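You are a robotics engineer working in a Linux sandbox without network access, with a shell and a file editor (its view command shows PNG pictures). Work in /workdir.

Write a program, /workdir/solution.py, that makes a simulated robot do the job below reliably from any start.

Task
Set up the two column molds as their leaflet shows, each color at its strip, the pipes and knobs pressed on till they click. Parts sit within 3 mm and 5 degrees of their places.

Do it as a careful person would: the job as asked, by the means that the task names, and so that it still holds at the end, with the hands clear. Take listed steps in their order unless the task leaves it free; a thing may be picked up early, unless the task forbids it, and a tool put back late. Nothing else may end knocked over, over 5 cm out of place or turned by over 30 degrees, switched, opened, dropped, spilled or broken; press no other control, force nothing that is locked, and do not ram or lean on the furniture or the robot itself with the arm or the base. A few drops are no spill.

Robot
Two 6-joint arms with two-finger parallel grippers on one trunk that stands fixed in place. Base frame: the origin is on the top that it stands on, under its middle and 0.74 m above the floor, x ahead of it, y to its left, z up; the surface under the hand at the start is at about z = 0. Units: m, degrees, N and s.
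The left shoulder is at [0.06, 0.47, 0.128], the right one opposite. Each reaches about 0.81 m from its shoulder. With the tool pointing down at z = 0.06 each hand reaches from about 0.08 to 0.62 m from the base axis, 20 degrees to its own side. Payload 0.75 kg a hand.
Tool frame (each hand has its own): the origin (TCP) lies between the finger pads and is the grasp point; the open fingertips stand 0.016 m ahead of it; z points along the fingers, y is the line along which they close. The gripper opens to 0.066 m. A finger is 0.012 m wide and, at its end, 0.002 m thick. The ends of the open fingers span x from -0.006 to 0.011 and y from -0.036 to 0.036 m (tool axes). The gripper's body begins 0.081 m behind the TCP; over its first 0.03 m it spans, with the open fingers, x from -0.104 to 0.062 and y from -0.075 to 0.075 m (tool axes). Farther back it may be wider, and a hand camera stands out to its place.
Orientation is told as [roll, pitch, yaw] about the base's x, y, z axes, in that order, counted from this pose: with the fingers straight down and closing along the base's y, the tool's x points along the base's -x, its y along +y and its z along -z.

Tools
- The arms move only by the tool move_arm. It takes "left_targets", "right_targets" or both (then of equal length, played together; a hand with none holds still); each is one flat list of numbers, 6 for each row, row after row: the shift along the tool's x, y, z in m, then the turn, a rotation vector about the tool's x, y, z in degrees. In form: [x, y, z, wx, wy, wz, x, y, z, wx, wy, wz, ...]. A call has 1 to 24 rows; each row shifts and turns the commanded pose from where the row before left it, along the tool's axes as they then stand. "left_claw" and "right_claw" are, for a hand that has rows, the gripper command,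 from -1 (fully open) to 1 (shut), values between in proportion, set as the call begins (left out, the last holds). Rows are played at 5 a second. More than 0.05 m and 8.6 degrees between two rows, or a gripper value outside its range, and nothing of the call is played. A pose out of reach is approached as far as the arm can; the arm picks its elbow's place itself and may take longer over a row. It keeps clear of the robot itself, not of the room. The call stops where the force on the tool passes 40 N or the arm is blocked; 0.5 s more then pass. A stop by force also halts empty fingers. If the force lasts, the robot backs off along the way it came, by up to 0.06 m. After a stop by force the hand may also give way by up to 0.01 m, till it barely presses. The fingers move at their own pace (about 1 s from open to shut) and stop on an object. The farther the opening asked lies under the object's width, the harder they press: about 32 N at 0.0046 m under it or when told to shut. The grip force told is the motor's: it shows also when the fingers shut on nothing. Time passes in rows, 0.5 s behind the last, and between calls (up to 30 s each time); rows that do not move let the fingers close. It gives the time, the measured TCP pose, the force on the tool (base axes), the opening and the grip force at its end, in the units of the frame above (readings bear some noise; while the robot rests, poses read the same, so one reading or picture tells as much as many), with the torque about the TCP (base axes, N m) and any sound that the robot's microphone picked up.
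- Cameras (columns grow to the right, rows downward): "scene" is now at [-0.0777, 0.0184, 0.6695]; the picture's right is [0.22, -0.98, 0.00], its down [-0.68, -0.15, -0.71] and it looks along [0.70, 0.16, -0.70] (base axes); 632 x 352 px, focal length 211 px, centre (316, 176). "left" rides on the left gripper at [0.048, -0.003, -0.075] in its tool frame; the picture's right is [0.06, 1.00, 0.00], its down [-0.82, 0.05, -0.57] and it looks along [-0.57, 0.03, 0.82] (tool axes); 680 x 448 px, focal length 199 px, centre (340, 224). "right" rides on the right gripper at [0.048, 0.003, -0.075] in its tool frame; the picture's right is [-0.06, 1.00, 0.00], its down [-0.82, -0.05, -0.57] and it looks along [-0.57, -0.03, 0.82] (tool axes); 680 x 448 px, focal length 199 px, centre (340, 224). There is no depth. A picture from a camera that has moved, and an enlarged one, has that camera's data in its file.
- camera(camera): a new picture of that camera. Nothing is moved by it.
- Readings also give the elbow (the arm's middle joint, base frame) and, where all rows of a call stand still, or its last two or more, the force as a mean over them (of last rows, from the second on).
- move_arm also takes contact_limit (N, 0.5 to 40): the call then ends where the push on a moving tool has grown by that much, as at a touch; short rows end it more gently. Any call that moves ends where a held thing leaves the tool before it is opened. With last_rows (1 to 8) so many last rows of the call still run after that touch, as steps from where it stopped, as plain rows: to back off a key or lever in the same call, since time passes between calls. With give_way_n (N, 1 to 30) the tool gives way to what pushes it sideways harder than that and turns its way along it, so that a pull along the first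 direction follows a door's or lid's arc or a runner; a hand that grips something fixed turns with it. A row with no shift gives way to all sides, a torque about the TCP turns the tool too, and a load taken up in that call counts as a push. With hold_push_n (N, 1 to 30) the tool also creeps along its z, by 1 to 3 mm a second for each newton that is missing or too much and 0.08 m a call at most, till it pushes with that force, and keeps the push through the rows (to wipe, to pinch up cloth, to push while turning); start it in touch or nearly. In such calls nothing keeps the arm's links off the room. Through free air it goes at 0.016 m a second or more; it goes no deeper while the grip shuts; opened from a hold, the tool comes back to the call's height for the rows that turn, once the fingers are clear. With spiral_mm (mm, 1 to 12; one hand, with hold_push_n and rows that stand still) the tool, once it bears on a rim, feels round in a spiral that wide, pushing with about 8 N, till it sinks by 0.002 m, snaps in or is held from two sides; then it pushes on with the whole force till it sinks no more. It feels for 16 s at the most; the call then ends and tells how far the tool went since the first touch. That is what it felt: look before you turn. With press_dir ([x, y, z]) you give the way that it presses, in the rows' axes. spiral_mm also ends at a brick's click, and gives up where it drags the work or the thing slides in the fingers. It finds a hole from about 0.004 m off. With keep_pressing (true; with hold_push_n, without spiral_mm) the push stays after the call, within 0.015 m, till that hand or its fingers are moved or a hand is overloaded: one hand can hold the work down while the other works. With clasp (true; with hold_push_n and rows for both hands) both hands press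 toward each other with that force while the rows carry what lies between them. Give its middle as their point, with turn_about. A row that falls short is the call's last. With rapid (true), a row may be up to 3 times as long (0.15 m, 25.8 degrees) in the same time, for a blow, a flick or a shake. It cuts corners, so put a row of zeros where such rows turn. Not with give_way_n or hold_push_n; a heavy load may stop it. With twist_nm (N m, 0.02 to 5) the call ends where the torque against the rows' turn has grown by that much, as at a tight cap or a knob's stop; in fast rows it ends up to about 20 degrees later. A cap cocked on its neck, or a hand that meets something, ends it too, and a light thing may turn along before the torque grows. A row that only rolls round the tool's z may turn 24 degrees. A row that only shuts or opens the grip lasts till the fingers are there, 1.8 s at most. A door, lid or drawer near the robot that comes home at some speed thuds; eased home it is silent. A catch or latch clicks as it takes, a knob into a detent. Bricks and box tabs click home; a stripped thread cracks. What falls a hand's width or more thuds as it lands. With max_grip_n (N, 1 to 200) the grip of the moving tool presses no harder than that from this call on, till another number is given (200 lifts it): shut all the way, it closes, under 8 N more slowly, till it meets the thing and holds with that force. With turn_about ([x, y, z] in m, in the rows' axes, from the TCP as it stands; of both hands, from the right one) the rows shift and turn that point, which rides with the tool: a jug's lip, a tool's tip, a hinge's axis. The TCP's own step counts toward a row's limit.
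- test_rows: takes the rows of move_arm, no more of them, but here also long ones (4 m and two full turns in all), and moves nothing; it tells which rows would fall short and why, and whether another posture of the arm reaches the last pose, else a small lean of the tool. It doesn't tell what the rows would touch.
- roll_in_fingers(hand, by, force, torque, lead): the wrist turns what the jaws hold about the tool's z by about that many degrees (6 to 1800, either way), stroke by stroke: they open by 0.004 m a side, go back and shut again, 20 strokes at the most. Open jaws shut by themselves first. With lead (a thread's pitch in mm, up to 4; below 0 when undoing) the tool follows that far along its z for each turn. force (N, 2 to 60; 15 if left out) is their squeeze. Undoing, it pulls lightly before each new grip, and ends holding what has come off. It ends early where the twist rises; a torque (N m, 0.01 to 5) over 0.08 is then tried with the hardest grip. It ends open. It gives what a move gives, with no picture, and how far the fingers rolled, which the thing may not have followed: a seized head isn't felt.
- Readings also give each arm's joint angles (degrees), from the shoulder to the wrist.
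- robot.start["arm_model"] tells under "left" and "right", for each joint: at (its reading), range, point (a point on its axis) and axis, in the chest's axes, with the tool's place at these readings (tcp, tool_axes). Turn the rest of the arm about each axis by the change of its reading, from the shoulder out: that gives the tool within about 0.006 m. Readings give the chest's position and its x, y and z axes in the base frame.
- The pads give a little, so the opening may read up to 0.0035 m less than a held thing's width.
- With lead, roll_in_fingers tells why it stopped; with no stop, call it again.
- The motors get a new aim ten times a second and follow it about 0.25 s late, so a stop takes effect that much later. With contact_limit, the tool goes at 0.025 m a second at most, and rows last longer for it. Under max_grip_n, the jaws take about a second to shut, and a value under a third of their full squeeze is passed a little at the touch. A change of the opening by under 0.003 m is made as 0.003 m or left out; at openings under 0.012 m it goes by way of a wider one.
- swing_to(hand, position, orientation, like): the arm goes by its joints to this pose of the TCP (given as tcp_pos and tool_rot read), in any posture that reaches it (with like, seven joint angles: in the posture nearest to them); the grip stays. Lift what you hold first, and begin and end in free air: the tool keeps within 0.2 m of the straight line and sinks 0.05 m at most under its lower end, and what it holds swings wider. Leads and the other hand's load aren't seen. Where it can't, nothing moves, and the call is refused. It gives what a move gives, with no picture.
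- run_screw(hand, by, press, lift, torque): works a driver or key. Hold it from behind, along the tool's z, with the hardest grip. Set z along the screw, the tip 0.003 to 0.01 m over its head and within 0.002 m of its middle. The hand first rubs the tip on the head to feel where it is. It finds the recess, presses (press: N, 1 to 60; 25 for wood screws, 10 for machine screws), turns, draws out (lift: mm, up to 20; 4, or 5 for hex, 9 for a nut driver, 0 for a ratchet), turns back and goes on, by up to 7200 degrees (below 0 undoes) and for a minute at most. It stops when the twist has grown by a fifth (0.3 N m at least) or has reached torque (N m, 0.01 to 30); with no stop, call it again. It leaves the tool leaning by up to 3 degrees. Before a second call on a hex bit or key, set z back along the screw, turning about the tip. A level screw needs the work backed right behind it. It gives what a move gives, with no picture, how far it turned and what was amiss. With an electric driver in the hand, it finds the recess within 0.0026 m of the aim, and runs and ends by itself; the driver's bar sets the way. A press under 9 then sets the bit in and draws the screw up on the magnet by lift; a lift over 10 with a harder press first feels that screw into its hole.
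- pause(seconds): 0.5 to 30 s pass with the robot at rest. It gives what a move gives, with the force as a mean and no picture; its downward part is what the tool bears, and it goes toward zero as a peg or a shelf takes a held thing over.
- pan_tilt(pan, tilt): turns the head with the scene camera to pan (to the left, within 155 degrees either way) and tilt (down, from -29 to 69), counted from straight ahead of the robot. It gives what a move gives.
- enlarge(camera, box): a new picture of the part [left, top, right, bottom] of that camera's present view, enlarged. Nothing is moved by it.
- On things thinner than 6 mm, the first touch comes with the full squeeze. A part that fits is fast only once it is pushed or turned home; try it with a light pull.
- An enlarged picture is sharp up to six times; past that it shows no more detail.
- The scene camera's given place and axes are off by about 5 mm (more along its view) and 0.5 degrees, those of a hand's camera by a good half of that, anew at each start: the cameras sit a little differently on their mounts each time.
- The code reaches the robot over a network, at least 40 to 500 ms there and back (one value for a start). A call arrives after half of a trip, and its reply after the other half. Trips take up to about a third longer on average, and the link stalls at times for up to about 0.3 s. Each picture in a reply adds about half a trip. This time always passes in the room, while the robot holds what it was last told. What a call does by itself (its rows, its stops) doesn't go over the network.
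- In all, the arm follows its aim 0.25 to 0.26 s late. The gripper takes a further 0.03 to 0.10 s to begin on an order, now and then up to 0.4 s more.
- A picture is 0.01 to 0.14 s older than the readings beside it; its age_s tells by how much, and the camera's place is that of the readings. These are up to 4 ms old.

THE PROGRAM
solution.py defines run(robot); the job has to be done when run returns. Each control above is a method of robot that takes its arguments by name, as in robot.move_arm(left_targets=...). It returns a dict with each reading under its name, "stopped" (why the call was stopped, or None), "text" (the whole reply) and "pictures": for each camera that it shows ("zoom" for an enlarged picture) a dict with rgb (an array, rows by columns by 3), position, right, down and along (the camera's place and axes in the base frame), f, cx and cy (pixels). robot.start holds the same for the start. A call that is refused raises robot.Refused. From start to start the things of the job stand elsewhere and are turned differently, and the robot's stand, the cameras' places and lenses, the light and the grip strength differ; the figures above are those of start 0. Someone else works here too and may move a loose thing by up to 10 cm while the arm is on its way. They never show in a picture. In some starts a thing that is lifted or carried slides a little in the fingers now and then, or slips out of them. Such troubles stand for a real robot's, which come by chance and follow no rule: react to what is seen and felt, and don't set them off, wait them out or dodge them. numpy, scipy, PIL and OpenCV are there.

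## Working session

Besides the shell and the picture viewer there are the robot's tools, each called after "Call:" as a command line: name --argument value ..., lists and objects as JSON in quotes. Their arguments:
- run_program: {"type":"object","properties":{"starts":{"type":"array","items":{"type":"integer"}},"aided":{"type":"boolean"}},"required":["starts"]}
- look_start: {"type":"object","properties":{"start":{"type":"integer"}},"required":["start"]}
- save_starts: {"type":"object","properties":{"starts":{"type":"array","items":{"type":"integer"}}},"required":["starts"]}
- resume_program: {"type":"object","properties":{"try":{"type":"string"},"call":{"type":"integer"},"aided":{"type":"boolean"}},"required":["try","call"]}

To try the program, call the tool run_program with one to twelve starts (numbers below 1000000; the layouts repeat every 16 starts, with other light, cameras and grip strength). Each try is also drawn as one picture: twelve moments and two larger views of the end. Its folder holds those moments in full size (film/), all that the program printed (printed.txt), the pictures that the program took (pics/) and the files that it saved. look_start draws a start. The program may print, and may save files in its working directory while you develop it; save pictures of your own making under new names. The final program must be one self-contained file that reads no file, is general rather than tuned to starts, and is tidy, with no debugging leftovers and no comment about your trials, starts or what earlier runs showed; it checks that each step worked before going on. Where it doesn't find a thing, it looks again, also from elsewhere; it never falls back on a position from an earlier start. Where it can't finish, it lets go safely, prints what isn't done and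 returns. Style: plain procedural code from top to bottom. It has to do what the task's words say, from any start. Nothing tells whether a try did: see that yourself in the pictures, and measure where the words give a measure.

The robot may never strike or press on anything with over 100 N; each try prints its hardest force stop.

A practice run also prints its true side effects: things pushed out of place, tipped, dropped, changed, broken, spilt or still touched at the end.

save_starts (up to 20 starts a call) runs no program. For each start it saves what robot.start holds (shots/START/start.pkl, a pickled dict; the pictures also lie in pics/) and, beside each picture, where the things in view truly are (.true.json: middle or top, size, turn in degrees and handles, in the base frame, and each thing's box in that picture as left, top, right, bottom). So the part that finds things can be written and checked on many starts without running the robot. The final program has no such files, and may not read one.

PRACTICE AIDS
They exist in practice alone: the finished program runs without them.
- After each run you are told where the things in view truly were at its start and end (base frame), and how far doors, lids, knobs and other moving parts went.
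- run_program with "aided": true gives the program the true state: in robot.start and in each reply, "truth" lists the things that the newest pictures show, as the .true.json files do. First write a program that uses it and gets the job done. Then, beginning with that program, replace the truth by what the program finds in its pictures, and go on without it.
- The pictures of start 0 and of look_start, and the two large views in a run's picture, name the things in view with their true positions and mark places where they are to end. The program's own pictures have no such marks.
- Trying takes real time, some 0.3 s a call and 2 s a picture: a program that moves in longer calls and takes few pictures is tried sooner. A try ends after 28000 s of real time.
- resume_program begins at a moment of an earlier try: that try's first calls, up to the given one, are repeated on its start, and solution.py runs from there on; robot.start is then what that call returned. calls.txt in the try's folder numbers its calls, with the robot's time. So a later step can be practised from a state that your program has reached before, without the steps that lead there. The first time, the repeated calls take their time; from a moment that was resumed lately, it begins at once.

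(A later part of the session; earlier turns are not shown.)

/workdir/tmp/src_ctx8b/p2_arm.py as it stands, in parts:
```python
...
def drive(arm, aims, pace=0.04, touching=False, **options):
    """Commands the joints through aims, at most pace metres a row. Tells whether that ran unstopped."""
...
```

```bash
cd /workdir && cat src/p6*.py src/p8*.py
```

```text
# ---------------------------------------------------------------- looking with the head


def take_view(camera, T, points=None, spare=0.01):
    """A picture from a camera at the pose T, enlarged to the points and spare room around them."""
    if points is None:
        return new_view(world.robot.camera(camera=camera)["pictures"][camera], T)
    whole = world.cameras[camera]
    whole.T = T
    pixels, distance = np.clip(project(whole, points), 0, whole.size), length(points - T[:3, 3]).min()
    low, high = pixels.min(0), pixels.max(0)
    share = max(((high - low + 2 * spare * whole.f / distance) / whole.size).max(), 0.00035 * whole.f / distance, 1 / 6)
    size = whole.size * min(share, 1)
    corner = np.clip((low + high - size) / 2, 0, whole.size - size)
    box = [int(round(x)) for x in (*corner, *(corner + size))]
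    return new_view(world.robot.enlarge(camera=camera, box=box)["pictures"]["zoom"], T)


def points_of(*bodies):
    return np.vstack([carry(body.T, surface(body.kind)) for body in bodies])


def turn_head(pan, tilt):
    world.robot.pan_tilt(pan=pan, tilt=tilt)
    world.head_as_read = camera_pose(world.robot.camera(camera="scene")["pictures"]["scene"])


def head_view(points=None, spare=0.01):
    return take_view("scene", world.head_as_read @ world.head_error, points, spare)


def search(body, overview, look=head_view):
    """Finds a body: tries where it was, where it was to go and the places that have its colour. Returns the merit of the find.

    A body that is not found keeps its last pose, since it may be hidden there. Finds far from the stand, where other
    things lie, have to be clearer.
    """
    known, best = known_bodies(body), Record(evidence=0, merit=0, T=body.T)
    least = 0.4 if body.T is None and not body.refuted else 0.5
    expected = [T for T in (body.T, nominal_pose(body.kind, body.seat) if body.delivered else None) if T is not None]
    untried = expected + guesses(overview, body.kind, body.colour, known)[:9]
    while untried and not (best.merit > 0.68 and (body.kind == "pipe" or lean(best.T) < 10 * DEG or best.merit > 0.97)):
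        sights = np.array([colour_centre(body, T) for T in untried]) - overview.T[:3, 3]
        near = length(np.cross(unit(sights), sights[0])) < 0.02
        rivals, untried = list(compress(untried, near)), list(compress(untried, ~near))
        view = look(points_of(*(new_body(body.kind, T) for T in rivals)), 0.03)
        for T in rivals:
            body.T, swing = T, 180 * DEG if body.kind == "screen" else 12 * DEG
            merit = fit_on_table(view, body, known, 0.024 if body.kind == "pipe" else 0.012, swing, 0.004 if body is world.stand else 0.0005)
            merit -= 0.15 * sum(is_like(body.T, wrong) for wrong in body.refuted)
            merit -= 0.15 * (length(body.T[:3, 3] - world.stand.T[:3, 3]) > 0.38)
            usual = body.kind == "pipe" or body.fell or lean(body.T) < 10 * DEG
            evidence = (merit - least) * body.shown / view.f * (1 if usual else 0.4)
            note("search", body.kind, body.colour, middle_of(body), lean(body.T) / DEG, merit, body.support, evidence * 1000)  #D
            possible = any(is_like(body.T, T) for T in expected) or distance_to(points_of(body), known).min() > -0.004
            if evidence > best.evidence and possible:
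                best = Record(evidence=evidence, merit=merit, T=body.T)
                keep("search", view, [body], known)  #D
    body.T = best.T
    if best.merit:
        body.colouring = colour_score(overview, body.kind, body.colour, body.T) * (look is head_view)
    return best.merit


def refute(part):
    """Forgets a part's pose, and has later searches doubt it."""
    part.T, part.refuted = None, part.refuted + [part.T]


def is_like(T, other):
    return length(T[:3, 3] - other[:3, 3]) < 0.01 and T[:3, 2] @ other[:3, 2] > 0.95


def find_stand(overview):
    """Finds the stand, takes it as the measure of the head camera's error, and reads the colours of its strips."""
    stand = world.stand
    if not search(stand, overview):
        return False
    view = head_view(points_of(stand), 0.02)
    freedom = loose(view, 0.5 * DEG, 0.005)
    view.T, stand.T = level(stand.T) @ inverse(stand.T) @ view.T, level(stand.T)
    fit([view], [stand], [freedom, loose(stand, [1e-5, 1e-5, 0.1], [0.02, 0.02, 1e-5])])
    world.head_error = inverse(world.head_as_read) @ view.T
    strips = carry(stand.T, colour_marks("stand", None)[1][1]).reshape(2, -1, 3)
    side = np.argmax(sample(view, colour_maps(view)["pink"] - colour_maps(view)["blue"], strips).mean(1)) * 2 - 1
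    world.seats = {"pink": side * SEAT_OFFSET, "blue": -side * SEAT_OFFSET}
    note("stand", stand.T[:3, 3], stand.support, twist_between(pose(), world.head_error), world.seats)  #D
    return True


def follow_stand(overview):
    """Checks that the stand is where it was; if not, finds it and shifts what is built on it. Tells whether it was seen."""
    stand, before = world.stand, world.stand.T
    built = [(part, inverse(before) @ part.T) for part in world.parts if part.placed]
    view = head_view(points_of(stand), 0.02)
    fit([view], [stand], [loose(stand, [1e-5, 1e-5, 0.02], [0.003, 0.003, 1e-5])], known_bodies(stand))
    note("follow", twist_between(before, stand.T), stand.support)  #D
    seen = stand.support > 0.7
    if not seen:
        stand.T = before
        for part, _ in built:
            part.T = None
        seen = search(stand, overview)
    shift = length(points_of(stand) - carry(before, surface("stand"))).max()
    stand.T = level(stand.T) if shift > 0.002 else before
    for part, T in built:
        part.T = stand.T @ T
    if shift > 0.005:
        for arm in world.arms.values():
            arm.sightings = []
    return seen


def level(T):
    """The nearest pose flat on the table."""
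    return pose(T[:3, 3] * [1, 1, 0], spin(2, np.arctan2(T[1, 0], T[0, 0])))


def sits_in_place(part):
    miss = part.T[:3, 3] - nominal_pose(part.kind, part.seat)[:3, 3]
    return part.support > 0.65 and part.shown > 15 and length(miss) < 0.003 and lean(part.T) < 4 * DEG


def look_in_place(part):
    """Takes a part that left the fingers over its place as placed if, and only if, the head sees it sit there."""
    before, part.T, part.placed = part.T, nominal_pose(part.kind, part.seat), True
    view = head_view(points_of(part))
    fit([view], [part], [loose(part, 0.005, [0.001, 0.001, 0.0003])], known_bodies(part))
    note("in place?", part.kind, part.support, part.shown, (part.T - nominal_pose(part.kind, part.seat))[:3, 3] * 1000)  #D
    keep("place", view, [part], known_bodies(part))  #D
    if not sits_in_place(part):
        part.T, part.placed = before, False


def loose_parts():
    return [part for part in world.parts if not part.placed and not any(arm.held is part for arm in world.arms.values())]


def follow_parts(overview):
    """Checks that the cups sit in the stand and that the loose parts are where they were, and searches for the rest.

    A doubtful find counts only after all clear ones, and only till the next look, so that it can't mask another part.
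    """
    for part in [cup for cup in world.parts if cup.placed and cup.kind == "cup"] + loose_parts():
        if part.delivered and not SEATS[part.kind].clicks:
            look_in_place(part)
    for part in loose_parts():
        part.T = None if part.doubtful else part.T
    for part in loose_parts():
        if part.T is not None and colour_score(overview, part.kind, part.colour, part.T) < part.colouring - 0.15:
            note("lost", part.kind, part.colour, colour_score(overview, part.kind, part.colour, part.T), part.colouring)  #D
            search(part, overview)
    for last_chance in (False, True):
        for part in loose_parts():
            if part.T is None:
                part.doubtful = search(part, overview) < 0.63
                part.T = None if part.doubtful and not last_chance else part.T


def survey(needed=()):
    """With the arms aside, brings the places of the stand and the loose parts up to date.

    Looks again with the head turned otherwise, and then with the hands, until one of the needed parts is found.
    """
    for arm in world.arms.values():
        park(arm)
    area, stand_seen = box_corners([0.03, -0.3, 0], [0.66, 0.58, 0]), False
    for direction in HEAD_DIRECTIONS:
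        if direction != world.head_direction:
            world.head_direction = direction
            turn_head(*direction)
        whole, overview = head_view(), head_view(area)
        if world.stand.T is None:
            map_surroundings(whole, [])
            if not find_stand(overview):
                continue
            whole.T = overview.T = world.head_as_read @ world.head_error
        elif not follow_stand(overview):
            continue
        stand_seen = True
        follow_parts(overview)
        map_surroundings(whole, known_bodies())
        keep("overview", overview, known_bodies())  #D
        if not needed or any(part.T is not None for part in needed):
            return
    if not stand_seen:
        raise Trouble("the stand can't be seen")
    search_by_hand(needed)


def is_parked(arm):
    return np.abs(arm.q - PARKED).max() < 5 * DEG


def park(arm):
    if not is_parked(arm):
        travel(arm, PARKED)


# ---------------------------------------------------------------- looking with a hand


def hand_view(arm, points=None, spare=0.01):
    view = take_view(arm.side, tool_pose(arm) @ arm.lens, points, spare)
    view.riders = [(new_body("fingers", None, opening=arm.opening), inverse(arm.lens))]
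    if arm.held is not None:
        view.riders.append((arm.held, inverse(arm.lens) @ arm.in_hand))
    return view


def measure_lens(arm, picture):
    """Finds the hand camera's true place from the outline of the fingers in its picture."""
    fingers = new_body("fingers", pose(UP), opening=arm.opening)
    view = new_view(picture, fingers.T @ arm.lens)
    light = np.exp(view.tones[..., :1] - np.percentile(view.tones[..., 0], 80))
    view.tones = (np.clip(light, 0.33, 0.6) * [4, 0, 0]).astype(np.float32)
    freedom = loose(view, 0.1 * DEG, 0.004)
    view.T = shifted(view.T, -view.T[:3, :2] @ best_shift(view, [fingers], 20)[0] * 0.1 / view.f)
    fit([view], [fingers], [freedom])
    note("lens", arm.side, twist_between(freedom.start, view.T) * 1000, fingers.support)  #D
    if fingers.support > 0.6:
        arm.lens, arm.lens_doubt = inverse(fingers.T) @ view.T, 0.0007
    arm.lens_guess = arm.lens


def calibrate(arm):
    """Fits the joints' offsets, the arm's mounting and its camera's place to the sightings of the stand.

    A sighting that is at odds with the others is dropped.
    """
    q, seen, weights = (np.array(column) for column in zip(*arm.sightings))
    spread = np.r_[np.full(6, 2.5 * DEG), np.full(3, 0.3 * DEG), 0.01, 0.01, 0.004, np.full(3, 0.3 * DEG), np.full(3, arm.lens_doubt)]

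    def model(x):
        x = x * spread
        return x[:6], nudged(pose(arm.shoulder), x[6:12]) @ pose(-arm.shoulder), nudged(arm.lens_guess, x[12:])

    def misses(x):
        offsets, mounting, lens = model(x)
        T = mounting @ chain(arm, q + offsets)[0] @ lens
        turns = Rotation.from_matrix(seen[:, :3, :3] @ np.swapaxes(T[:, :3, :3], 1, 2)).as_rotvec()
        scaled = (weights @ np.c_[turns, seen[:, :3, 3] - T[:, :3, 3]][..., None]).ravel()
        return np.r_[scaled / (1 + (scaled / 3) ** 2) ** 0.25, x]

    result = least_squares(misses, np.zeros(18), method="lm")
    discord = length(result.fun[:-18].reshape(-1, 6))
    if len(q) > 3 and discord.max() > 4:
        note("dropped", discord)  #D
        arm.sightings.pop(discord.argmax())
        return calibrate(arm)
    arm.offsets, arm.mounting, arm.lens = model(result.x)
    arm.correction = arm.mounting
    note("calibrated", arm.side, len(q), result.x[:9] * spread[:9] / DEG, result.x[9:12] * spread[9:12] * 1000, result.x[12:15] * spread[12:15] / DEG, result.x[15:] * spread[15:] * 1000, np.sqrt(np.mean(result.fun**2)))  #D


def sight_stand(arm, view, turn=0.4 * DEG, shift=0.002, parts=()):
    """Finds a hand camera's true pose from the stand, and on the way refits the given (part, turn, shift).

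    Tells whether the stand was made out.
    """
    stand, start = world.stand, view.T
    bodies = [stand] + [part for part, _, _ in parts]
    others = [body for body in known_bodies() if not any(body is own for own in bodies)]
    free = [loose(view, turn, shift)] + [loose(*entry) for entry in parts]
    turn_view_onto(view, bodies, turn, shift, others)
    information = fit([view], bodies, free, others, sigmas=(6, 4, 2.5, 1.5, 1, 1) if turn > DEG else (3, 2, 1.5, 1, 1))
    note("sight", twist_between(start, view.T)[:3] / DEG, twist_between(start, view.T)[3:] * 1000, [(b.kind, b.shown, b.support) for b in bodies])  #D
    keep("sight", view, bodies, others)  #D
    if stand.support < 0.5 or sum(body.shown * body.support for body in bodies) < 30 or stand.shown < 15:
        for entry in free:
            entry.thing.T = entry.start
        return False
    information[:6, :6] -= 0.99 * free[0].weight
    doubt = np.linalg.inv(information)[:6, :6] + np.diag(np.r_[np.full(3, 0.15 * DEG), np.full(3, 0.0007)] ** 2)
    view.sighting = (arm.q, view.T, np.linalg.cholesky(np.linalg.inv(doubt)).T)
    arm.correction = view.T @ inverse(tool_pose(arm) @ arm.lens) @ arm.correction
    return True


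def lookouts(arm, points, near, far, room):
    """Many joint angles from which the hand's camera sees the points past the fingers, from near to far away."""
    q = world.random.uniform(JOINT_LOW + 5 * DEG, JOINT_HIGH - 5 * DEG, (150000, 6))
    T = arm.mounting @ chain(arm, q + arm.offsets)[0] @ arm.lens
    seen = (points - T[:, None, :3, 3]) @ T[:, :3, :3]
    across, down = np.moveaxis(seen[..., :2] / np.maximum(seen[..., 2:], 1e-3), 2, 0)
    sight = points.mean(0) - T[:, :3, 3]
    good = np.all((np.abs(across) < 1.1) & (down > -0.95) & (down < -0.15), 1) & (unit(sight)[:, 2] < -0.65)
    q = q[good & (length(sight) > near) & (length(sight) < far) & (np.abs(q[:, 3]) < 70 * DEG)][:400]
    return q[clearance(arm, q, arm.opening, known_bodies(), load=load_of(arm)) > room] if len(q) else q


def learn_arm(arm):
    """Calibrates an arm by looking at the stand from several sides, unless that has been done."""
    if len(arm.sightings) >= 6:
        return
    corners = carry(world.stand.T, box_corners([-0.04, -0.09, STAND_HEIGHT], [0.04, 0.09, STAND_HEIGHT])[::2])
    choices, visited = lookouts(arm, corners, 0.17, 0.33, 0.05), []
    cups = [(part, 1e-4, [0.0004, 0.0004, 0.0001]) for part in world.parts if part.placed and part.kind == "cup"]
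    while len(arm.sightings) < 6:
        if len(visited) == 12 or not len(choices):
            arm.sightings = []
            raise Trouble("the hand's camera can't make out the stand")
        if visited:
            q = choices[length((choices[:, None] - visited) * [3, 1.5, 1.5, 1, 1, 0.6]).min(1).argmax()]
        else:
            q = choices[length((choices - np.median(choices, 0)) * [1, 1, 1, 2, 1, 1]).argmin()]
        visited.append(q)
        travel(arm, q)
        rough = len(arm.sightings) >= 3 or sight_stand(arm, hand_view(arm), 4 * DEG, 0.01, cups)
        view = hand_view(arm, corners, 0.02)
        if rough and sight_stand(arm, view, 0.95 * DEG, 0.005, cups) and world.stand.support > 0.8:
            arm.sightings.append(view.sighting)
            calibrate(arm)


def search_by_hand(needed):
    """Looks for one of the needed parts with the hands' cameras, over one patch of the table after the other."""
    for ahead, aside in product((0.11, -0.14), (0, 0.24, -0.24)):
        patch = world.stand.T[:3, 3] + [ahead, aside, 0]
        arm = world.arms["left" if patch[1] > 0 else "right"]
        learn_arm(arm)
        choices = lookouts(arm, patch[None], 0.22, 0.35, 0.04)
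        if len(choices):
            travel(arm, choices[np.argmax(unit(tool_pose(arm, choices)[:, :3, 3] - patch)[:, 2])])
            overview = hand_view(arm)
            found = any(search(part, overview, partial(hand_view, arm)) for part in needed)
            park(arm)
            if found:
                return
    raise Trouble("it can't be found")


# ---------------------------------------------------------------- the job


def begin(robot):
    """Sets up what is known and lifts both hands aside."""
    vars(world).clear()
    vars(world).update(robot=robot, clicked=False, random=np.random.default_rng(0), part=None, setbacks=0, seats={},
                       head_error=pose(), head_direction=None, stand=new_body("stand", None))
    world.cameras = {name: new_view(picture, None) for name, picture in robot.start["pictures"].items()}
    world.arms = {side: new_arm(side, robot.start) for side in ("right", "left")}
    world.parts = [new_body(kind, None, colour) for kind, colour in PARTS]
    for arm in world.arms.values():
        measure_lens(arm, robot.start["pictures"][arm.side])
        drive(arm, [arm.aim - np.eye(6)[1] * 12 * DEG, aim_for(arm, PARKED)])


def steps_left():
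    """The steps from the first one on whose part is not in its place."""
    done = [(part.kind, part.seat) for part in world.parts if part.placed]
    return list(dropwhile(done.__contains__, STEPS))


def advance(kind, colour):
    """Brings a part to its place, or else to where it can be taken there from."""
    choices = [part for part in world.parts if part.kind == kind and not part.placed and part.colour in (colour, "grey", "tan")]
    survey(choices)
    if steps_left()[:1] != [(kind, colour)]:
        return
    for arm in world.arms.values():
        if arm.held is not None:
            return install(arm, colour) if arm.tries == 1 and arm.held.kind == kind else put_back(arm)
    if kind == "cup" and any(part.placed and part.seat == colour for part in world.parts):
        raise Trouble(f"the {colour} mold has been knocked out of its recess")
    goal, lift = nominal_pose(kind, colour), staging_height(kind, colour) + 0.008
    for world.part in sorted((part for part in choices if part.T is not None), key=lambda part: length(part.T[:3, 3] - goal[:3, 3])):
        plan = plan_for(world.part, goal, lift)
        if plan.cost < np.inf:
            break
    else:
        refute(world.part)
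        raise Trouble("it can't be reached")
    note("plan", kind, colour, plan.arm.side, np.arctan2(plan.grasp[2, 0], -plan.grasp[2, 2]) / DEG, plan.cost, plan.goal is goal)  #D
    learn_arm(plan.arm)
    pick_up(world.part, plan)
    return install(plan.arm, colour) if plan.goal is goal else set_down(plan.arm, plan.goal)


def succeeds(action, *arguments):
    """Runs an action and tells whether it went without trouble."""
    try:
        action(*arguments)
    except (Trouble, world.robot.Refused) as trouble:
        print(f"Trouble: {trouble}")
        note("TROUBLE", trouble)  #D
        return False
    return True


def run(robot):
    begin(robot)
    attempts, setbacks = Counter(), Counter()
    while steps_left() and attempts[steps_left()[0]] < ATTEMPTS:
        step = steps_left()[0]
        if not attempts[step]: checkpoint(*step)  #D
        attempts[step] += 1
        world.setbacks = setbacks[step]
        if not succeeds(advance, *step):
            setbacks[step] += 1
            for arm in world.arms.values():
                if not is_parked(arm):
                    succeeds(back_off, arm)
        if not steps_left():
            succeeds(survey)
    for arm in world.arms.values():
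        if arm.held is not None and not succeeds(put_back, arm) and arm.held is not None:
            tool = tool_pose(arm)
            succeeds(let_go, arm, shifted(tool, -carry(tool, load_of(arm))[:, 2].min() * UP))
        succeeds(park, arm)
    missing = [" ".join(filter(None, (colour, kind))) for kind, colour in steps_left()]
    print("Not done: " + ", ".join(missing) if missing else "Both molds are set up.")
```

```bash
cd /workdir && cat src/p5*.py; cat dev/tail.py dev/sum.sh dev/fault.py; ls runs
```

```text
# ---------------------------------------------------------------- keeping clear


def distance_to(points, bodies):
    """Distance from each point to the nearest of the bodies, taken as solid; below zero inside."""
    nearest = np.ones(points.shape[:-1])
    for body in bodies:
        local = (points - body.T[:3, 3]) @ body.T[:3, :3]
        if body.kind in ("stand", "bar"):
            size = surface(body.kind).max(0)
            pieces = [np.abs(local - UP * size[2] / 2) - size * [1, 1, 0.5]]
        else:
            cylinders = {"cup": [(CUP_RADIUS, CUP_HEIGHT)], "pipe": [(PIPE_RADIUS, PIPE_LENGTH)], "knob": [(KNOB_RADIUS, KNOB_HEIGHT)],
                         "screen": [(DISC_RADIUS, DISC_HEIGHT), (ROD_RADIUS + 0.002, ROD_LENGTH)]}[body.kind]
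            radial = np.hypot(local[..., 0], local[..., 1])
            pieces = [np.stack([radial - radius, np.abs(local[..., 2] - height / 2) - height / 2], -1) for radius, height in cylinders]
        for beyond in pieces:
            nearest = np.minimum(nearest, length(np.maximum(beyond, 0)) + np.minimum(beyond.max(-1), 0))
    return nearest


def box_points(low, high):
    """Points on the edges and faces of a box."""
    axes = [np.linspace(a, b, int((b - a) / 0.018) + 2) for a, b in zip(low, high)]
    points = np.array(list(product(*axes)))
    return points[((points == low) | (points == high)).any(1)]


@lru_cache(maxsize=16)
def hand_points(opening):
    """Points of the fingers, and of the rest of the hand, in tool axes."""
    finger = np.vstack([FINGER[:4] + share * (FINGER[4:] - FINGER[:4]) for share in (0, 0.15, 0.3, 0.5, 0.75, 1)])
    bulk = [box_points(*box) for box in (FINGER_RAIL, *HAND_BOXES)] + on_both_fingers(box_corners(*FINGER_CARRIAGE), opening)
    return np.vstack(on_both_fingers(finger, opening)), np.vstack(bulk)


def distance_to_room(points):
    """Distance from each point to the leaflets, the wall, the head's pole and what else lies on the table."""
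    x, y, z = np.moveaxis(points, -1, 0)
    cells = [np.clip(((axis - grid[0]) / GRID_STEP + 0.5).astype(int), 0, len(grid) - 1) for axis, grid in ((x, GRID_X), (y, GRID_Y))]
    return np.min([np.hypot(world.clutter[cells[0], cells[1]], np.maximum(z - CLUTTER_HEIGHT, 0)),
                   np.maximum(before_backdrop(points), z - LEAFLET_HEIGHT), world.wall - 0.01 - y, np.hypot(x, y) - 0.05], 0)


def distance_to_link(points, start, end):
    start, way = start[:, None], (end - start)[:, None]
    share = np.clip(((points - start) * way).sum(-1) / (way * way).sum(-1), 0, 1)
    return length(points - start - share[..., None] * way)


def clearance(arm, q, opening, bodies, target=None, load=None):
    """The least room that the arm has at each of the joint angles q; load is a held part's points in tool axes.

    At a target the fingers are guided by sight: they may all but touch it, and their other room counts threefold.
    """
    T, joints, _ = chain(arm, q + arm.offsets)
    T, (shoulder, _, elbow, wrist, _, _) = arm.correction @ T, carry(arm.correction, joints)
    fingers, bulk = (carry(T, points) for points in hand_points(round(opening, 3)))
    shares = np.linspace(0, 1, 7)[:, None]
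    links = np.concatenate([elbow[:, None] + shares * (wrist - elbow)[:, None],
                            wrist[:, None] + 0.06 * shares[::3] * T[:, None, :3, 2]], 1)
    hand = bulk if load is None else np.concatenate([bulk, carry(T, load)], 1)

    def room(points, obstacles):
        return np.min([distance_to(points, obstacles), distance_to_room(points), points[..., 2]], (0, 2))

    rooms = [room(fingers, bodies) * (3 if target else 1), room(hand, bodies + [target] * bool(target)) - 0.002,
             room(links, bodies) - 0.045]
    rooms.append(100 * distance_to(fingers, [target] * bool(target)).min(1))
    rooms.append(distance_to_link(hand, elbow, wrist + 0.2 * (elbow - wrist)).min(1) - 0.03)
    rooms.append(distance_to_link(hand, shoulder - 0.1 * UP, elbow).min(1) - 0.07)
    parked = world.arms["left" if arm.side == "right" else "right"].shoulder[1]
    rooms.append(np.abs(hand[..., 1] - parked).min(1) - 0.1)
    return np.min(rooms, 0)


def known_bodies(without=None):
    """The stand and all parts whose place is known and that are not in a hand."""
    held = [arm.held for arm in world.arms.values()]
    return [body for body in [world.stand, *world.parts]
            if body.T is not None and body is not without and not any(body is part for part in held)]


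def load_of(arm):
    return None if arm.held is None else carry(arm.in_hand, surface(arm.held.kind))


def route(arm, goal, margin):
    """Joint angles to pass through on a way to goal with this much room, found by growing a tree from each end."""
    bodies, load, ends = known_bodies(), load_of(arm), np.array([arm.q, goal])
    at_ends = clearance(arm, ends, arm.opening, bodies, load=load)
    scale = np.array([0.5, 0.5, 0.4, 0.25, 0.25, 0.12])

    def clear(start, end):
        q = np.linspace(start, end, int(length((end - start) * scale) / 0.015) + 2)
        needed = np.minimum(margin, (at_ends - 0.003 + 0.15 * length((q[:, None] - ends) * scale)).min(1))
        return all(np.all(clearance(arm, q[i::4], arm.opening, bodies, load=load) > needed[i::4]) for i in range(min(4, len(q))))

    trees = [[[arm.q]], [[goal]]]
    path = [arm.q, goal] if clear(arm.q, goal) else None
    for attempt in range(400):
        if path:
            break
        mine, other = trees[attempt % 2], trees[1 - attempt % 2]
        if attempt < 80:
            raised = ends[0] + world.random.random() * (ends[1] - ends[0]) - np.array([0, 12, 8, 0, 0, 0]) * DEG
            q = np.clip(raised + world.random.normal(size=6) * 10 * DEG, JOINT_LOW, JOINT_HIGH)
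        else:
            q = world.random.uniform(JOINT_LOW, JOINT_HIGH)
        branch = min(mine, key=lambda nodes: length((nodes[-1] - q) * scale))
        q = branch[-1] + (q - branch[-1]) * min(1.0, 0.15 / length((q - branch[-1]) * scale))
        if clear(branch[-1], q):
            mine.append(branch + [q])
            facing = min(other, key=lambda nodes: length((nodes[-1] - q) * scale))
            if clear(q, facing[-1]):
                path = (mine[-1] + facing[::-1])[::1 - 2 * (attempt % 2)]
    short, at = [], 0
    while path and at < len(path) - 1:
        at = next(i for i in range(len(path) - 1, at, -1) if i == at + 1 or clear(path[at], path[i]))
        short.append(path[at])
    return short


def travel(arm, goal):
    """Takes the arm through free air to the joint angles goal."""
    if np.isnan(goal).any():
        raise Trouble("a pose is out of reach")
    arm.correction = arm.mounting
    stops = [arm.q] + (route(arm, goal, 0.03) or route(arm, goal, 0.018))
    if len(stops) == 1:
        raise Trouble("there is no clear way for the arm")
    slowing = goal + (stops[-2] - goal) * min(0.5, 2 * DEG / (np.abs(stops[-2] - goal).max() + 1e-9))
    aims = [aim_for(arm, q, q) for q in stops[1:-1]] + [aim_for(arm, q, stops[-2]) for q in (slowing, (slowing + 3 * goal) / 4, goal)]
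    arrived = drive(arm, aims, 0.04 if arm.held is None else 0.03)
    miss = twist_between(tool_pose(arm), tool_pose(arm, goal))
    note("  travel", len(stops) - 1, miss[:3] / DEG, miss[3:] * 1000)  #D
    if not arrived or length(miss[:3]) > 6 * DEG or length(miss[3:]) > 0.02:
        raise Trouble("the arm was stopped on its way")


# ---------------------------------------------------------------- choosing grasps


def turns_about_axis(kind):
    """The turns after which a part fits its place just the same."""
    return pose(R=spin(2, np.arange(0, 360, 180 if kind == "bar" else 15) * DEG))


def hold_for(kind, T):
    return HOLDS["bar on edge" if is_on_edge(kind, T) else "fallen screen" if kind == "screen" and lean(T) > 45 * DEG else kind]


def opening_for(hold):
    return hold.width + 2 * hold.spare


def grasps_for(kind, hold, makeshift):
    """Tool poses in a part's frame, and their costs. Those along the first index differ by a turn that doesn't matter.

    Makeshift grasps only serve to move a part on the table. The bar is then also taken off its middle, or with the
    hand leaning away from what stands beside it. A screen is installed with little tilt, which keeps its disc in view.
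    """
    tilts = np.arange(-180, 180, 7.5)
    variants = [(pose(), 0, 0)]
    if hold is HOLDS["bar on edge"]:
        variants = [(pose([0, y, (BAR_HEIGHT + LUG_HEIGHT) / 2], spin(1, 90 * DEG)) @ turn, 0, 20 * abs(y))
                    for y in (0, -0.019, 0.019, -0.072, 0.072) for turn in turns_about_axis(kind)]
    elif hold is HOLDS["fallen screen"]:
        variants = [(pose(z * UP), 0, 20 * abs(z)) for z in (0, -0.045, -0.025, 0.02, 0.04)]
    elif makeshift and kind == "bar":
        variants += [(pose([0, y, 0]), 0, 20 * abs(y)) for y in (-0.03, 0.03, -0.06, 0.06)]
        variants += [(pose(0.00015 * abs(roll) * UP), roll, abs(roll) / 8) for roll in (-8, 8, -15, 15)]
    elif makeshift and kind in ("cup", "knob"):
        variants += [(pose((height_of(kind) - 2 * hold.height) * UP), 0, 0.5)]
    tilt_costs = np.minimum(((np.abs(tilts) - hold.tilt) / 25) ** 2, 2 if makeshift else np.inf)
    tilt_costs += AWKWARD * ((tilts < -25) | (tilts > 10)) * (kind == "screen" and not makeshift)
    grasps, costs = [], []
    for frame, roll, cost in variants:
        R = spin(2, 90 * DEG) @ spin(1, tilts * DEG) @ spin(0, roll * DEG) @ TOOL_DOWN
        grasps.append(frame @ pose(hold.height * UP - R @ [PINCH_X, 0, hold.depth], R))
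        costs.append(cost + tilt_costs)
    return turns_about_axis(kind)[:, None] @ np.concatenate(grasps), np.concatenate(costs)


def way_out(tool):
    """The direction nearest to upward in which open fingers leave what lies between them."""
    return unit(UP - tool[..., :3, 1] * tool[..., 2:3, 1])


def share_of_stand_in_view(arm, q):
    camera = world.cameras[arm.side]
    seen = carry(inverse(tool_pose(arm, q) @ arm.lens) @ world.stand.T, surface("stand"))
    return in_frame(camera, camera.centre + camera.f * seen[..., :2] / np.maximum(seen[..., 2:], 1e-4)).mean(-1)


def pose_costs(arm, tools, hold, target, lift):
    """How awkward it is to come down by lift to each tool pose; infinite where it can't be done."""
    stages = np.array([joints_for(arm, shifted(tools, share * lift * way_out(tools))) for share in (0, 0.4, 1)])
    usable = ~np.isnan(stages).any((0, -1)) & (tools[..., 2, 2] < -0.4) & (np.abs(tools[..., 2, 1]) < 0.82)
    costs = np.full(usable.shape, np.inf)
    if usable.any():
        q = stages[:, usable]
        bodies = known_bodies(world.part)
        room = np.min([clearance(arm, stage, opening_for(hold), bodies, target) for stage in q], 0)
        margin = np.minimum(q - JOINT_LOW, JOINT_HIGH - q).min(0)
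        awkward = 4 * ramp(room, 0.02, 0.005) ** 2 + 2 * (ramp(margin, 10 * DEG, 0) ** 2).sum(-1)
        awkward += 0.4 * q[0, :, 3] ** 2 + 0.1 * q[0, :, 5] ** 2 + 6 * tools[usable][:, 2, 1] ** 2
        awkward += 3 * ramp(q[..., 2].max(0), 125 * DEG, 155 * DEG) ** 2
        if distance_to(target.T[:3, 3] * [1, 1, 0], [world.stand]) < 0.001:
            awkward += 20 * ramp(share_of_stand_in_view(arm, q[-1]), 0.7, 0.1) ** 2
        costs[usable] = np.where((room > 0.006) & (margin.min(-1) > 0), awkward, np.inf)
    return costs


def ways_to_take(kind, start, makeshift=False):
    """For each arm, the grasps by which it can take a part from start, with their costs. Either end of a pipe will do."""
    hold, ways = hold_for(kind, start), []
    grasps, grasp_costs = grasps_for(kind, hold, makeshift)
    for arm, T in product(world.arms.values(), [start, flipped(kind, start)] if kind == "pipe" else [start]):
        costs = pose_costs(arm, T @ grasps, hold, new_body(kind, T), HOVER) + grasp_costs + 0.5 * (not arm.sightings)
        costs += 0.5 * world.setbacks * world.random.random(costs.shape)
        possible = np.isfinite(costs.min(0))
        if possible.any():
            ways.append(Record(kind=kind, arm=arm, hold=hold, start=T, grasps=grasps[:, possible], costs=costs[:, possible]))
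    return ways


def plan_move(ways, goal, lift):
    """The best of these ways to take a part that lets it be set down at goal. Its cost is infinite if there is none."""
    plans = [Record(cost=np.inf)]
    for way in ways:
        costs = way.costs + pose_costs(way.arm, goal @ way.grasps, way.hold, new_body(way.kind, goal), lift).min(0)
        grasp = way.grasps[np.unravel_index(costs.argmin(), costs.shape)]
        plans.append(Record(arm=way.arm, hold=way.hold, start=way.start, grasp=grasp, goal=goal, cost=costs.min()))
    return min(plans, key=lambda plan: plan.cost)


def free_places():
    """Places on the table with much room around them, the nearest to the stand first."""
    places = TABLE[::8, ::8].reshape(-1, 3)
    places = places[(places[:, 0] > 0.14) & (np.abs(places[:, 1] - 0.1) < 0.35)] + 0.01 * UP
    room = np.minimum(distance_to(places, known_bodies(world.part)), distance_to_room(places))
    order = np.argsort(0.25 * length(places - world.stand.T[:3, 3]) - np.minimum(room, 0.09))
    return [places[i] * [1, 1, 0] for i in order if room[i] > 0.04]


def lies_free(kind, T):
    points = carry(T, surface(kind))
    return min(distance_to(points, known_bodies(world.part)).min(), distance_to_room(points).min()) > 0.015


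def spots_at(place, kind, T):
    """The poses in which a part that now has the pose T could be set down at this place, none more overturned than it is.

    A bar that lies on its edge is also set down leaning so far that it drops onto its lugs.
    """
    rests = [tipped(kind, degrees) for degrees in (37, -37, 90, -90)] if is_on_edge(kind, T) else rest_poses(kind)
    turns = {"bar": (0, 90), "pipe": (0, 90)}.get(kind, (0, 90, 180, 270))
    spots = [pose(place, spin(2, turn * DEG)) @ rest for rest in rests if lean(rest) < lean(T) + 5 * DEG
             for turn in (turns[:1] if looks_same_turned(kind, rest) else turns)]
    return [spot for spot in spots if lies_free(kind, spot)]


def onward_cost(kind, T, goal, lift):
    """What it costs to bring a part on from T to goal, if need be after righting it where it lies."""
    if kind == "bar" and lean(T) < 45 * DEG:
        T = level(T)
    cost = plan_move(ways_to_take(kind, T), goal, lift).cost
    if cost < AWKWARD or lean(T) < 45 * DEG:
        return cost
    ways, place = ways_to_take(kind, T, makeshift=True), middle_of(new_body(kind, T)) * [1, 1, 0]
    righted = [spot for spot in spots_at(place, kind, T) if lean(spot) < lean(T) - 45 * DEG]
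    return min([cost] + [12 * lean(T) + plan_move(ways, spot, HOVER).cost for spot in righted])


def plan_for(part, goal, lift):
    """The best move of a part to goal or, if that is awkward, to another place or side from which it can be brought on."""
    best = plan_move(ways_to_take(part.kind, part.T), goal, lift)
    ways = ways_to_take(part.kind, part.T, makeshift=True) if best.cost > AWKWARD else []
    for count, place in enumerate(free_places()[::3]):
        if not ways or best.cost < 6 + 3 * max(count - 3, 0):
            break
        for spot in spots_at(place, part.kind, part.T):
            plan = plan_move(ways, spot, HOVER)
            if plan.cost < best.cost:
                plan.cost += onward_cost(part.kind, spot, goal, lift)
                best = plan if plan.cost < best.cost else best
    return best


# ======== development only
import pickle as _pk, os as _os, time as _time, traceback as _tb, copy as _copy
_D = Record(n=0, calls=0, t0=_time.time(), clock=0, log=open('log.txt', 'a') if __name__ != 'sol' else None)
def _fmt(a):
    if isinstance(a, (float, np.floating)): return '%.2f' % a if abs(a) >= 0.7 or a == 0 else '%.3f' % a
    if isinstance(a, np.ndarray): return '[' + ' '.join(('%.1f' if np.abs(a).max() > 0.9 else '%.2f' if np.abs(a).max() > 0.6 else '%.3f') % x for x in a.ravel()) + ']'
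    if isinstance(a, (list, tuple)): return '(' + ' '.join(map(_fmt, a)) + ')'
    return str(a)
def note(*a):
    _D.log.write('%d ' % _D.calls + ' '.join(map(_fmt, a)) + '\n'); _D.log.flush()
def heard(reply):
    _D.clock = reply.get('clock')
    if reply['stopped']: note('STOPPED', reply['stopped'])
    for l in reply['text'].split('\n'):
        if any(w in l.lower() for w in ('click', 'thud', 'sound', 'heard', 'crack')): note('HEARD', l[:200])
def trace(arm, before, aimed, aim, touching, stopped):
    import json, sys
    with open('drive.jsonl', 'a') as f:
        f.write(json.dumps(dict(call=_D.calls, by=sys._getframe(2).f_code.co_name, side=arm.side, touching=bool(touching), stopped=bool(stopped), opening=arm.opening,
            held=arm.held and arm.held.kind, force=list(arm.force), clock=_D.clock,
            **{k: [round(float(x), 3) for x in v / DEG] for k, v in dict(before=before, aimed=aimed, aim=aim, q=arm.q, sag=arm.sag, play=arm.play).items()})) + '\n')
def keep(tag, v, bodies, others=()):
    _os.makedirs('v', exist_ok=True)
    B = lambda b: {k: x for k, x in vars(b).items() if k != 'views'}
    d = dict(tag=tag, jpg=cv2.imencode('.png', v.rgb)[1], T=v.T, f=v.f, centre=v.centre, riders=[(B(b), T) for b, T in v.riders], bodies=[B(b) for b in bodies],
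             others=[B(b) for b in others], parts=[B(b) for b in world.parts], stand=B(world.stand), truth=getattr(_D, 'truth', None),
             arms={k: dict(q=a.q, lens=a.lens, in_hand=getattr(a, 'in_hand', None), tool=tool_pose(a)) for k, a in world.arms.items()})
    _pk.dump(d, open('v/%04d_%s.pkl' % (_D.calls, tag), 'wb'))
class _Robot:
    def __init__(s, r): s.r = r; s.start = r.start; s.Refused = r.Refused
    def __getattr__(s, k):
        f = getattr(s.r, k)
        def g(*a, **kw):
            _D.calls += 1; r = f(*a, **kw)
            if r.get('truth'): _D.truth = r['truth']
            return r
        return g
def checkpoint(*a):
    note('==== STEP', a, 'clock', _D.clock, 'real', int(_time.time() - _D.t0))
    d = {k: v for k, v in vars(world).items() if k != 'robot'}
    d['cameras'] = {k: Record(f=v.f, centre=v.centre, size=v.size) for k, v in d['cameras'].items()}
    _pk.dump((d, _D.calls, a), open('cp_%s_%s.pkl' % a, 'wb'))
_run = run
def run(robot):
    global begin, STEPS
    robot = _Robot(robot)
    if RESUME:
        d, _D.calls, a = _pk.load(open(RESUME, 'rb'))
        if 'experiment' in globals():
            vars(world).update(d, robot=robot)
            try: experiment(robot)
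            except Exception as e: note('EXC', _tb.format_exc()[-900:]); print('EXC', repr(e))
            return
        STEPS = STEPS[STEPS.index(a):]
        def begin(robot): vars(world).update(d, robot=robot)
    STEPS = STEPS[:NSTEPS]
    try: _run(robot)
    except Exception as e:
        note('EXC', _tb.format_exc()[-900:]); print('EXC', repr(e))
    note('END clock', _D.clock, 'real', int(_time.time() - _D.t0))
#!/bin/bash
# sum.sh RUN : one-line-per-event summary
for d in /workdir/runs/$1*; do echo "--- $(basename $d) $(tail -1 $d/log.txt) | $(tail -1 $d/printed.txt | cut -c1-100)"
 awk '/==== STEP/ && !/\(in /{st=$4" "$5} /TROUBLE|EXC|STOPPED|HEARD|FAULT/ && !/heard: snap/{print "   ",st,substr($0,1,170)} /no entry/{n[st]++} / plan .*False/{r=r" "st} END{s="";for(k in n)s=s" "k":"n[k]; if(s!=""||r!="")print "    misses"s" relays"r}' $d/log.txt; done


# ---- practice only: let parts fall to test the recoveries
import sys as _sys
_drive = drive
_P = dict(cup=0.25, pipe=0.25, screen=0.6, bar=0.5, knob=0.6)
def drive(arm, aims, pace=0.04, touching=False, **options):
    if not hasattr(_D, 'rng'): _D.rng = np.random.default_rng(int(world.robot.start['pictures']['scene']['rgb'].sum()))
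    if arm.held is not None and _sys._getframe(1).f_code.co_name == 'travel' and not getattr(arm.held, 'tested', False):
        arm.held.tested = True
        if _D.rng.random() < _P[arm.held.kind]:
            q0 = arm.aim; d = length(twist_between(chain(arm, q0)[0], chain(arm, aims[0])[0])[3:]) + 1e-6
            a = _D.rng.choice([0, 0, 0.03, 0.08]); b = a + 0.07
            note('FAULT', arm.held.kind, a)
            if a: _drive(arm, [q0 + (aims[0] - q0) * min(a / d, 0.5)], pace, True)
            _drive(arm, [q0 + (aims[0] - q0) * min(b / d, 1)], pace, True, **{arm.side + '_claw': -1})
    return _drive(arm, aims, pace, touching, **options)
002_start0
003_start0
004_start0
004_start5
005_start8
006_start8
007_start1
007_start13
007_start14
007_start3
007_start4
007_start9
008_start2
008_start7
008_start9
009_start9
010_start5
011_start5
012_start5
013_start5
014_start5
015_start5
016_start5
017_start5
018_start0
018_start1
018_start2
018_start3
018_start7
018_start8
019_start0
019_start2
019_start3
019_start4
019_start6
019_start8
020_start10
020_start11
020_start12
020_start13
020_start14
020_start15
020_start5
020_start9
021_start4
022_start4
023_start4
024_start4
025_start4
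026_start4
027_start4
028_start11
028_start17
028_start21
028_start22
028_start23
028_start26
028_start31
028_start4
029_start16
029_start18
029_start19
029_start24
029_start25
029_start28
029_start29
029_start30
030_start16
030_start18
030_start19
030_start24
030_start25
030_start28
030_start29
030_start30
031_start100
031_start101
031_start102
031_start103
031_start104
031_start105
031_start106
031_start107
031_start96
031_start97
031_start98
031_start99
032_start108
032_start109
032_start110
032_start111
032_start116
032_start117
032_start118
032_start119
032_start120
032_start121
032_start122
032_start123
033_start118
033_start19
033_start22
033_start29
033_start98
```

```bash
cd /workdir && awk '$1>=212 && $1<=240' runs/032_start110/log.txt | cut -c1-200; sed -n 218,230p runs/032_start110/calls.txt | cut -c1-330; python3 - <<'E'
import json
for l in open('/workdir/runs/032_start110/drive.jsonl'):
    d=json.loads(l)
    if 216<=d['call']<=228: print(d['call'],d['by'],d['aimed'],d['aim'],d['q'],d['force'])
E
```

```text
212 look screen [0.086 0.013 0.263] [-0.118 0.228 0.254] 0.96 95
212   steer [-0.356 -0.384 0.218] [-0.1 -1.3] 4.43
213   glide [0.063 0.089 0.347] [-0.46 -0.41 0.62]
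214 look screen [-0.010 -0.015 -0.108] [0.274 -0.178 -0.470] 0.98 87
214   steer [-0.452 -0.159 0.238] [-0.238 -0.489] 4.85
215   steer [-0.087 -0.009 0.245] [-0.69 0.57] 0.75
216 gripped 0.006 [-0.004 0.005 -0.247] [0.9 -0.4 0.6]
217   glide [-0.048 0.052 -0.139] [-0.2 -0.8 1.7]
218 in hand screen [0.328 0.114 -0.174] [-4.3 -0.4 -0.8] (0.73 0.98) 81 0.006
219   travel 2 [-0.408 -0.105 0.017] [0.4 0.6 1.9]
219 ==== STEP (in screenblue) clock 312.70 real 286
220 sight [-0.111 0.213 -0.238] [1.0 0.7 0.4] ((stand 109 0.96) (pipe 89 0.91) (pipe 69 0.77) (cup 61 0.85) (cup 50 0.90))
220 in hand screen [-0.160 -0.516 0.078] [0.5 0.2 -1.9] (0.99 0.94) 83 0.006
221   glide [-0.213 -0.074 0.047] [1.2 -0.4 0.8]
222 sight [-0.036 0.040 0.016] [0.210 0.349 0.354] ((stand 109 0.98) (pipe 88 0.91) (pipe 70 0.70) (cup 61 0.82) (cup 45 0.91))
222 in hand screen [0.033 -0.117 -0.017] [-0.004 -0.063 -0.333] (1.04 0.99) 79 0.006
222   steer [-1.1 -0.9 0.0] [1.2 -1.0] 11.31
223   steer [-0.73 -0.63 0.03] [0.034 -0.028] 8.87
225 in hand screen [0.2 4.6 -0.2] [9.7 -0.5 -2.6] (0.79 1.00) 83 0.006
225 dip screen [4.1 4.6 0.2] [-7.9 7.4 -2.3] [-1.8 1.4 -1.2]
225 no entry screen 0 [-7.9 7.4 -2.3] [-1.8 1.4 -1.2]
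226   glide [-0.130 -0.384 -0.013] [1.4 -0.7 -1.1]
227 sight [-0.024 -0.183 -0.098] [-0.170 0.018 -0.271] ((stand 88 0.99) (pipe 57 0.96) (pipe 66 0.86) (cup 39 0.92) (cup 48 0.92))
227 in hand screen [-0.161 -0.118 0.130] [-0.342 0.417 0.204] (1.04 0.99) 83 0.006
228   glide [0.186 0.019 -0.133] [-0.6 -0.8 -1.9]
229 sight [0.019 0.046 0.035] [-0.560 0.092 -0.021] ((stand 87 1.00) (pipe 57 0.96) (pipe 69 0.86) (cup 39 0.95) (cup 50 0.90))
229 in hand screen [-0.004 -0.051 0.003] [0.024 -0.068 -0.044] (1.03 0.96) 83 0.006
229   steer [-1.0 -1.0 -0.2] [0.053 -0.505] 13.36
230   steer [-1.0 -0.9 0.0] [0.267 -0.120] 7.94
232 in hand screen [-0.061 -0.065 0.049] [-0.207 0.182 0.059] (0.93 0.88) 83 0.006
232 dip screen [1.4 1.2 -0.1] [-0.4 0.6 -5.9] [0.100 0.600 0.200]
233   glide [-0.216 -0.235 -0.098] [-0.5 0.3 -1.6]
234   glide [0.068 0.004 0.175] [0.297 0.512 0.183]
234 entry screen 1
234   steer [-0.378 -0.374 0.175] [1.0 -0.2] 4.82
235   steer [-0.329 -0.354 0.186] [0.05 -0.86] 3.08
236   steer [-0.294 -0.406 0.166] [0.03 -0.68] 1.49
237   steer [-0.397 -0.365 0.185] [0.72 -0.78] 1.84
238   steer [-0.287 -0.475 0.137] [1.3 -0.1] 2.08
239   steer [-0.054 -0.216 -0.094] [-0.4 1.1] 3.40
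240   steer [-0.190 -0.279 -0.102] [-0.058 0.289] 3.38
218 308.8 s enlarge
219 312.7 s move_arm
220 312.9 s enlarge
221 314.2 s move_arm
222 314.3 s enlarge
223 315.4 s move_arm
224 317.1 s move_arm
225 317.2 s enlarge
226 319.2 s move_arm
227 319.4 s enlarge
228 320.6 s move_arm
229 320.8 s enlarge
230 322.3 s move_arm
216 set_grip [65.548, 24.448, 73.089, 1.28, 75.238, 5.942] [65.548, 24.448, 73.089, 1.28, 75.238, 5.942] [65.24, 25.164, 73.577, 1.266, 75.309, 5.495] [-2.1, 3.6, 0.0]
217 glide [65.548, 24.448, 73.089, 1.28, 75.238, 5.942] [65.42, 24.112, 62.335, 1.219, 86.682, 5.574] [65.228, 24.234, 63.889, 1.204, 85.95, 5.507] [-2.5, 5.1, -2.4]
219 travel [65.42, 24.112, 62.335, 1.219, 86.682, 5.574] [49.871, 12.39, 66.146, 0.544, 89.178, 6.584] [50.007, 12.863, 66.505, 0.475, 89.138, 6.434] [-0.7, 1.5, -1.3]
221 glide [49.871, 12.39, 66.146, 0.544, 89.178, 6.584] [49.871, 12.871, 67.425, 0.66, 87.882, 6.888] [49.997, 12.993, 68.073, 0.508, 87.724, 6.724] [0.5, -1.4, 2.5]
223 steer [49.871, 12.871, 67.425, 0.66, 87.882, 6.888] [49.871, 13.096, 67.64, 0.66, 87.644, 6.888] [49.955, 12.995, 68.577, 0.527, 87.017, 6.697] [0.5, -1.0, 1.9]
224 lower_shoulder [49.871, 13.096, 67.64, 0.66, 87.644, 6.888] [49.871, 14.591, 67.64, 0.66, 87.644, 6.888] [49.83, 14.613, 68.264, 0.679, 87.386, 6.702] [-1.8, 1.4, -1.2]
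226 glide [49.871, 14.591, 67.64, 0.66, 87.644, 6.888] [50.486, 8.271, 70.96, -0.257, 82.915, 7.139] [50.259, 9.964, 71.338, -0.007, 83.209, 6.949] [3.8, -4.7, 3.4]
228 glide [50.486, 8.271, 70.96, -0.257, 82.915, 7.139] [50.05, 8.2, 72.685, 0.143, 81.403, 7.243] [49.945, 9.791, 73.073, 0.201, 81.382, 7.022] [4.9, -4.7, 1.3]
```

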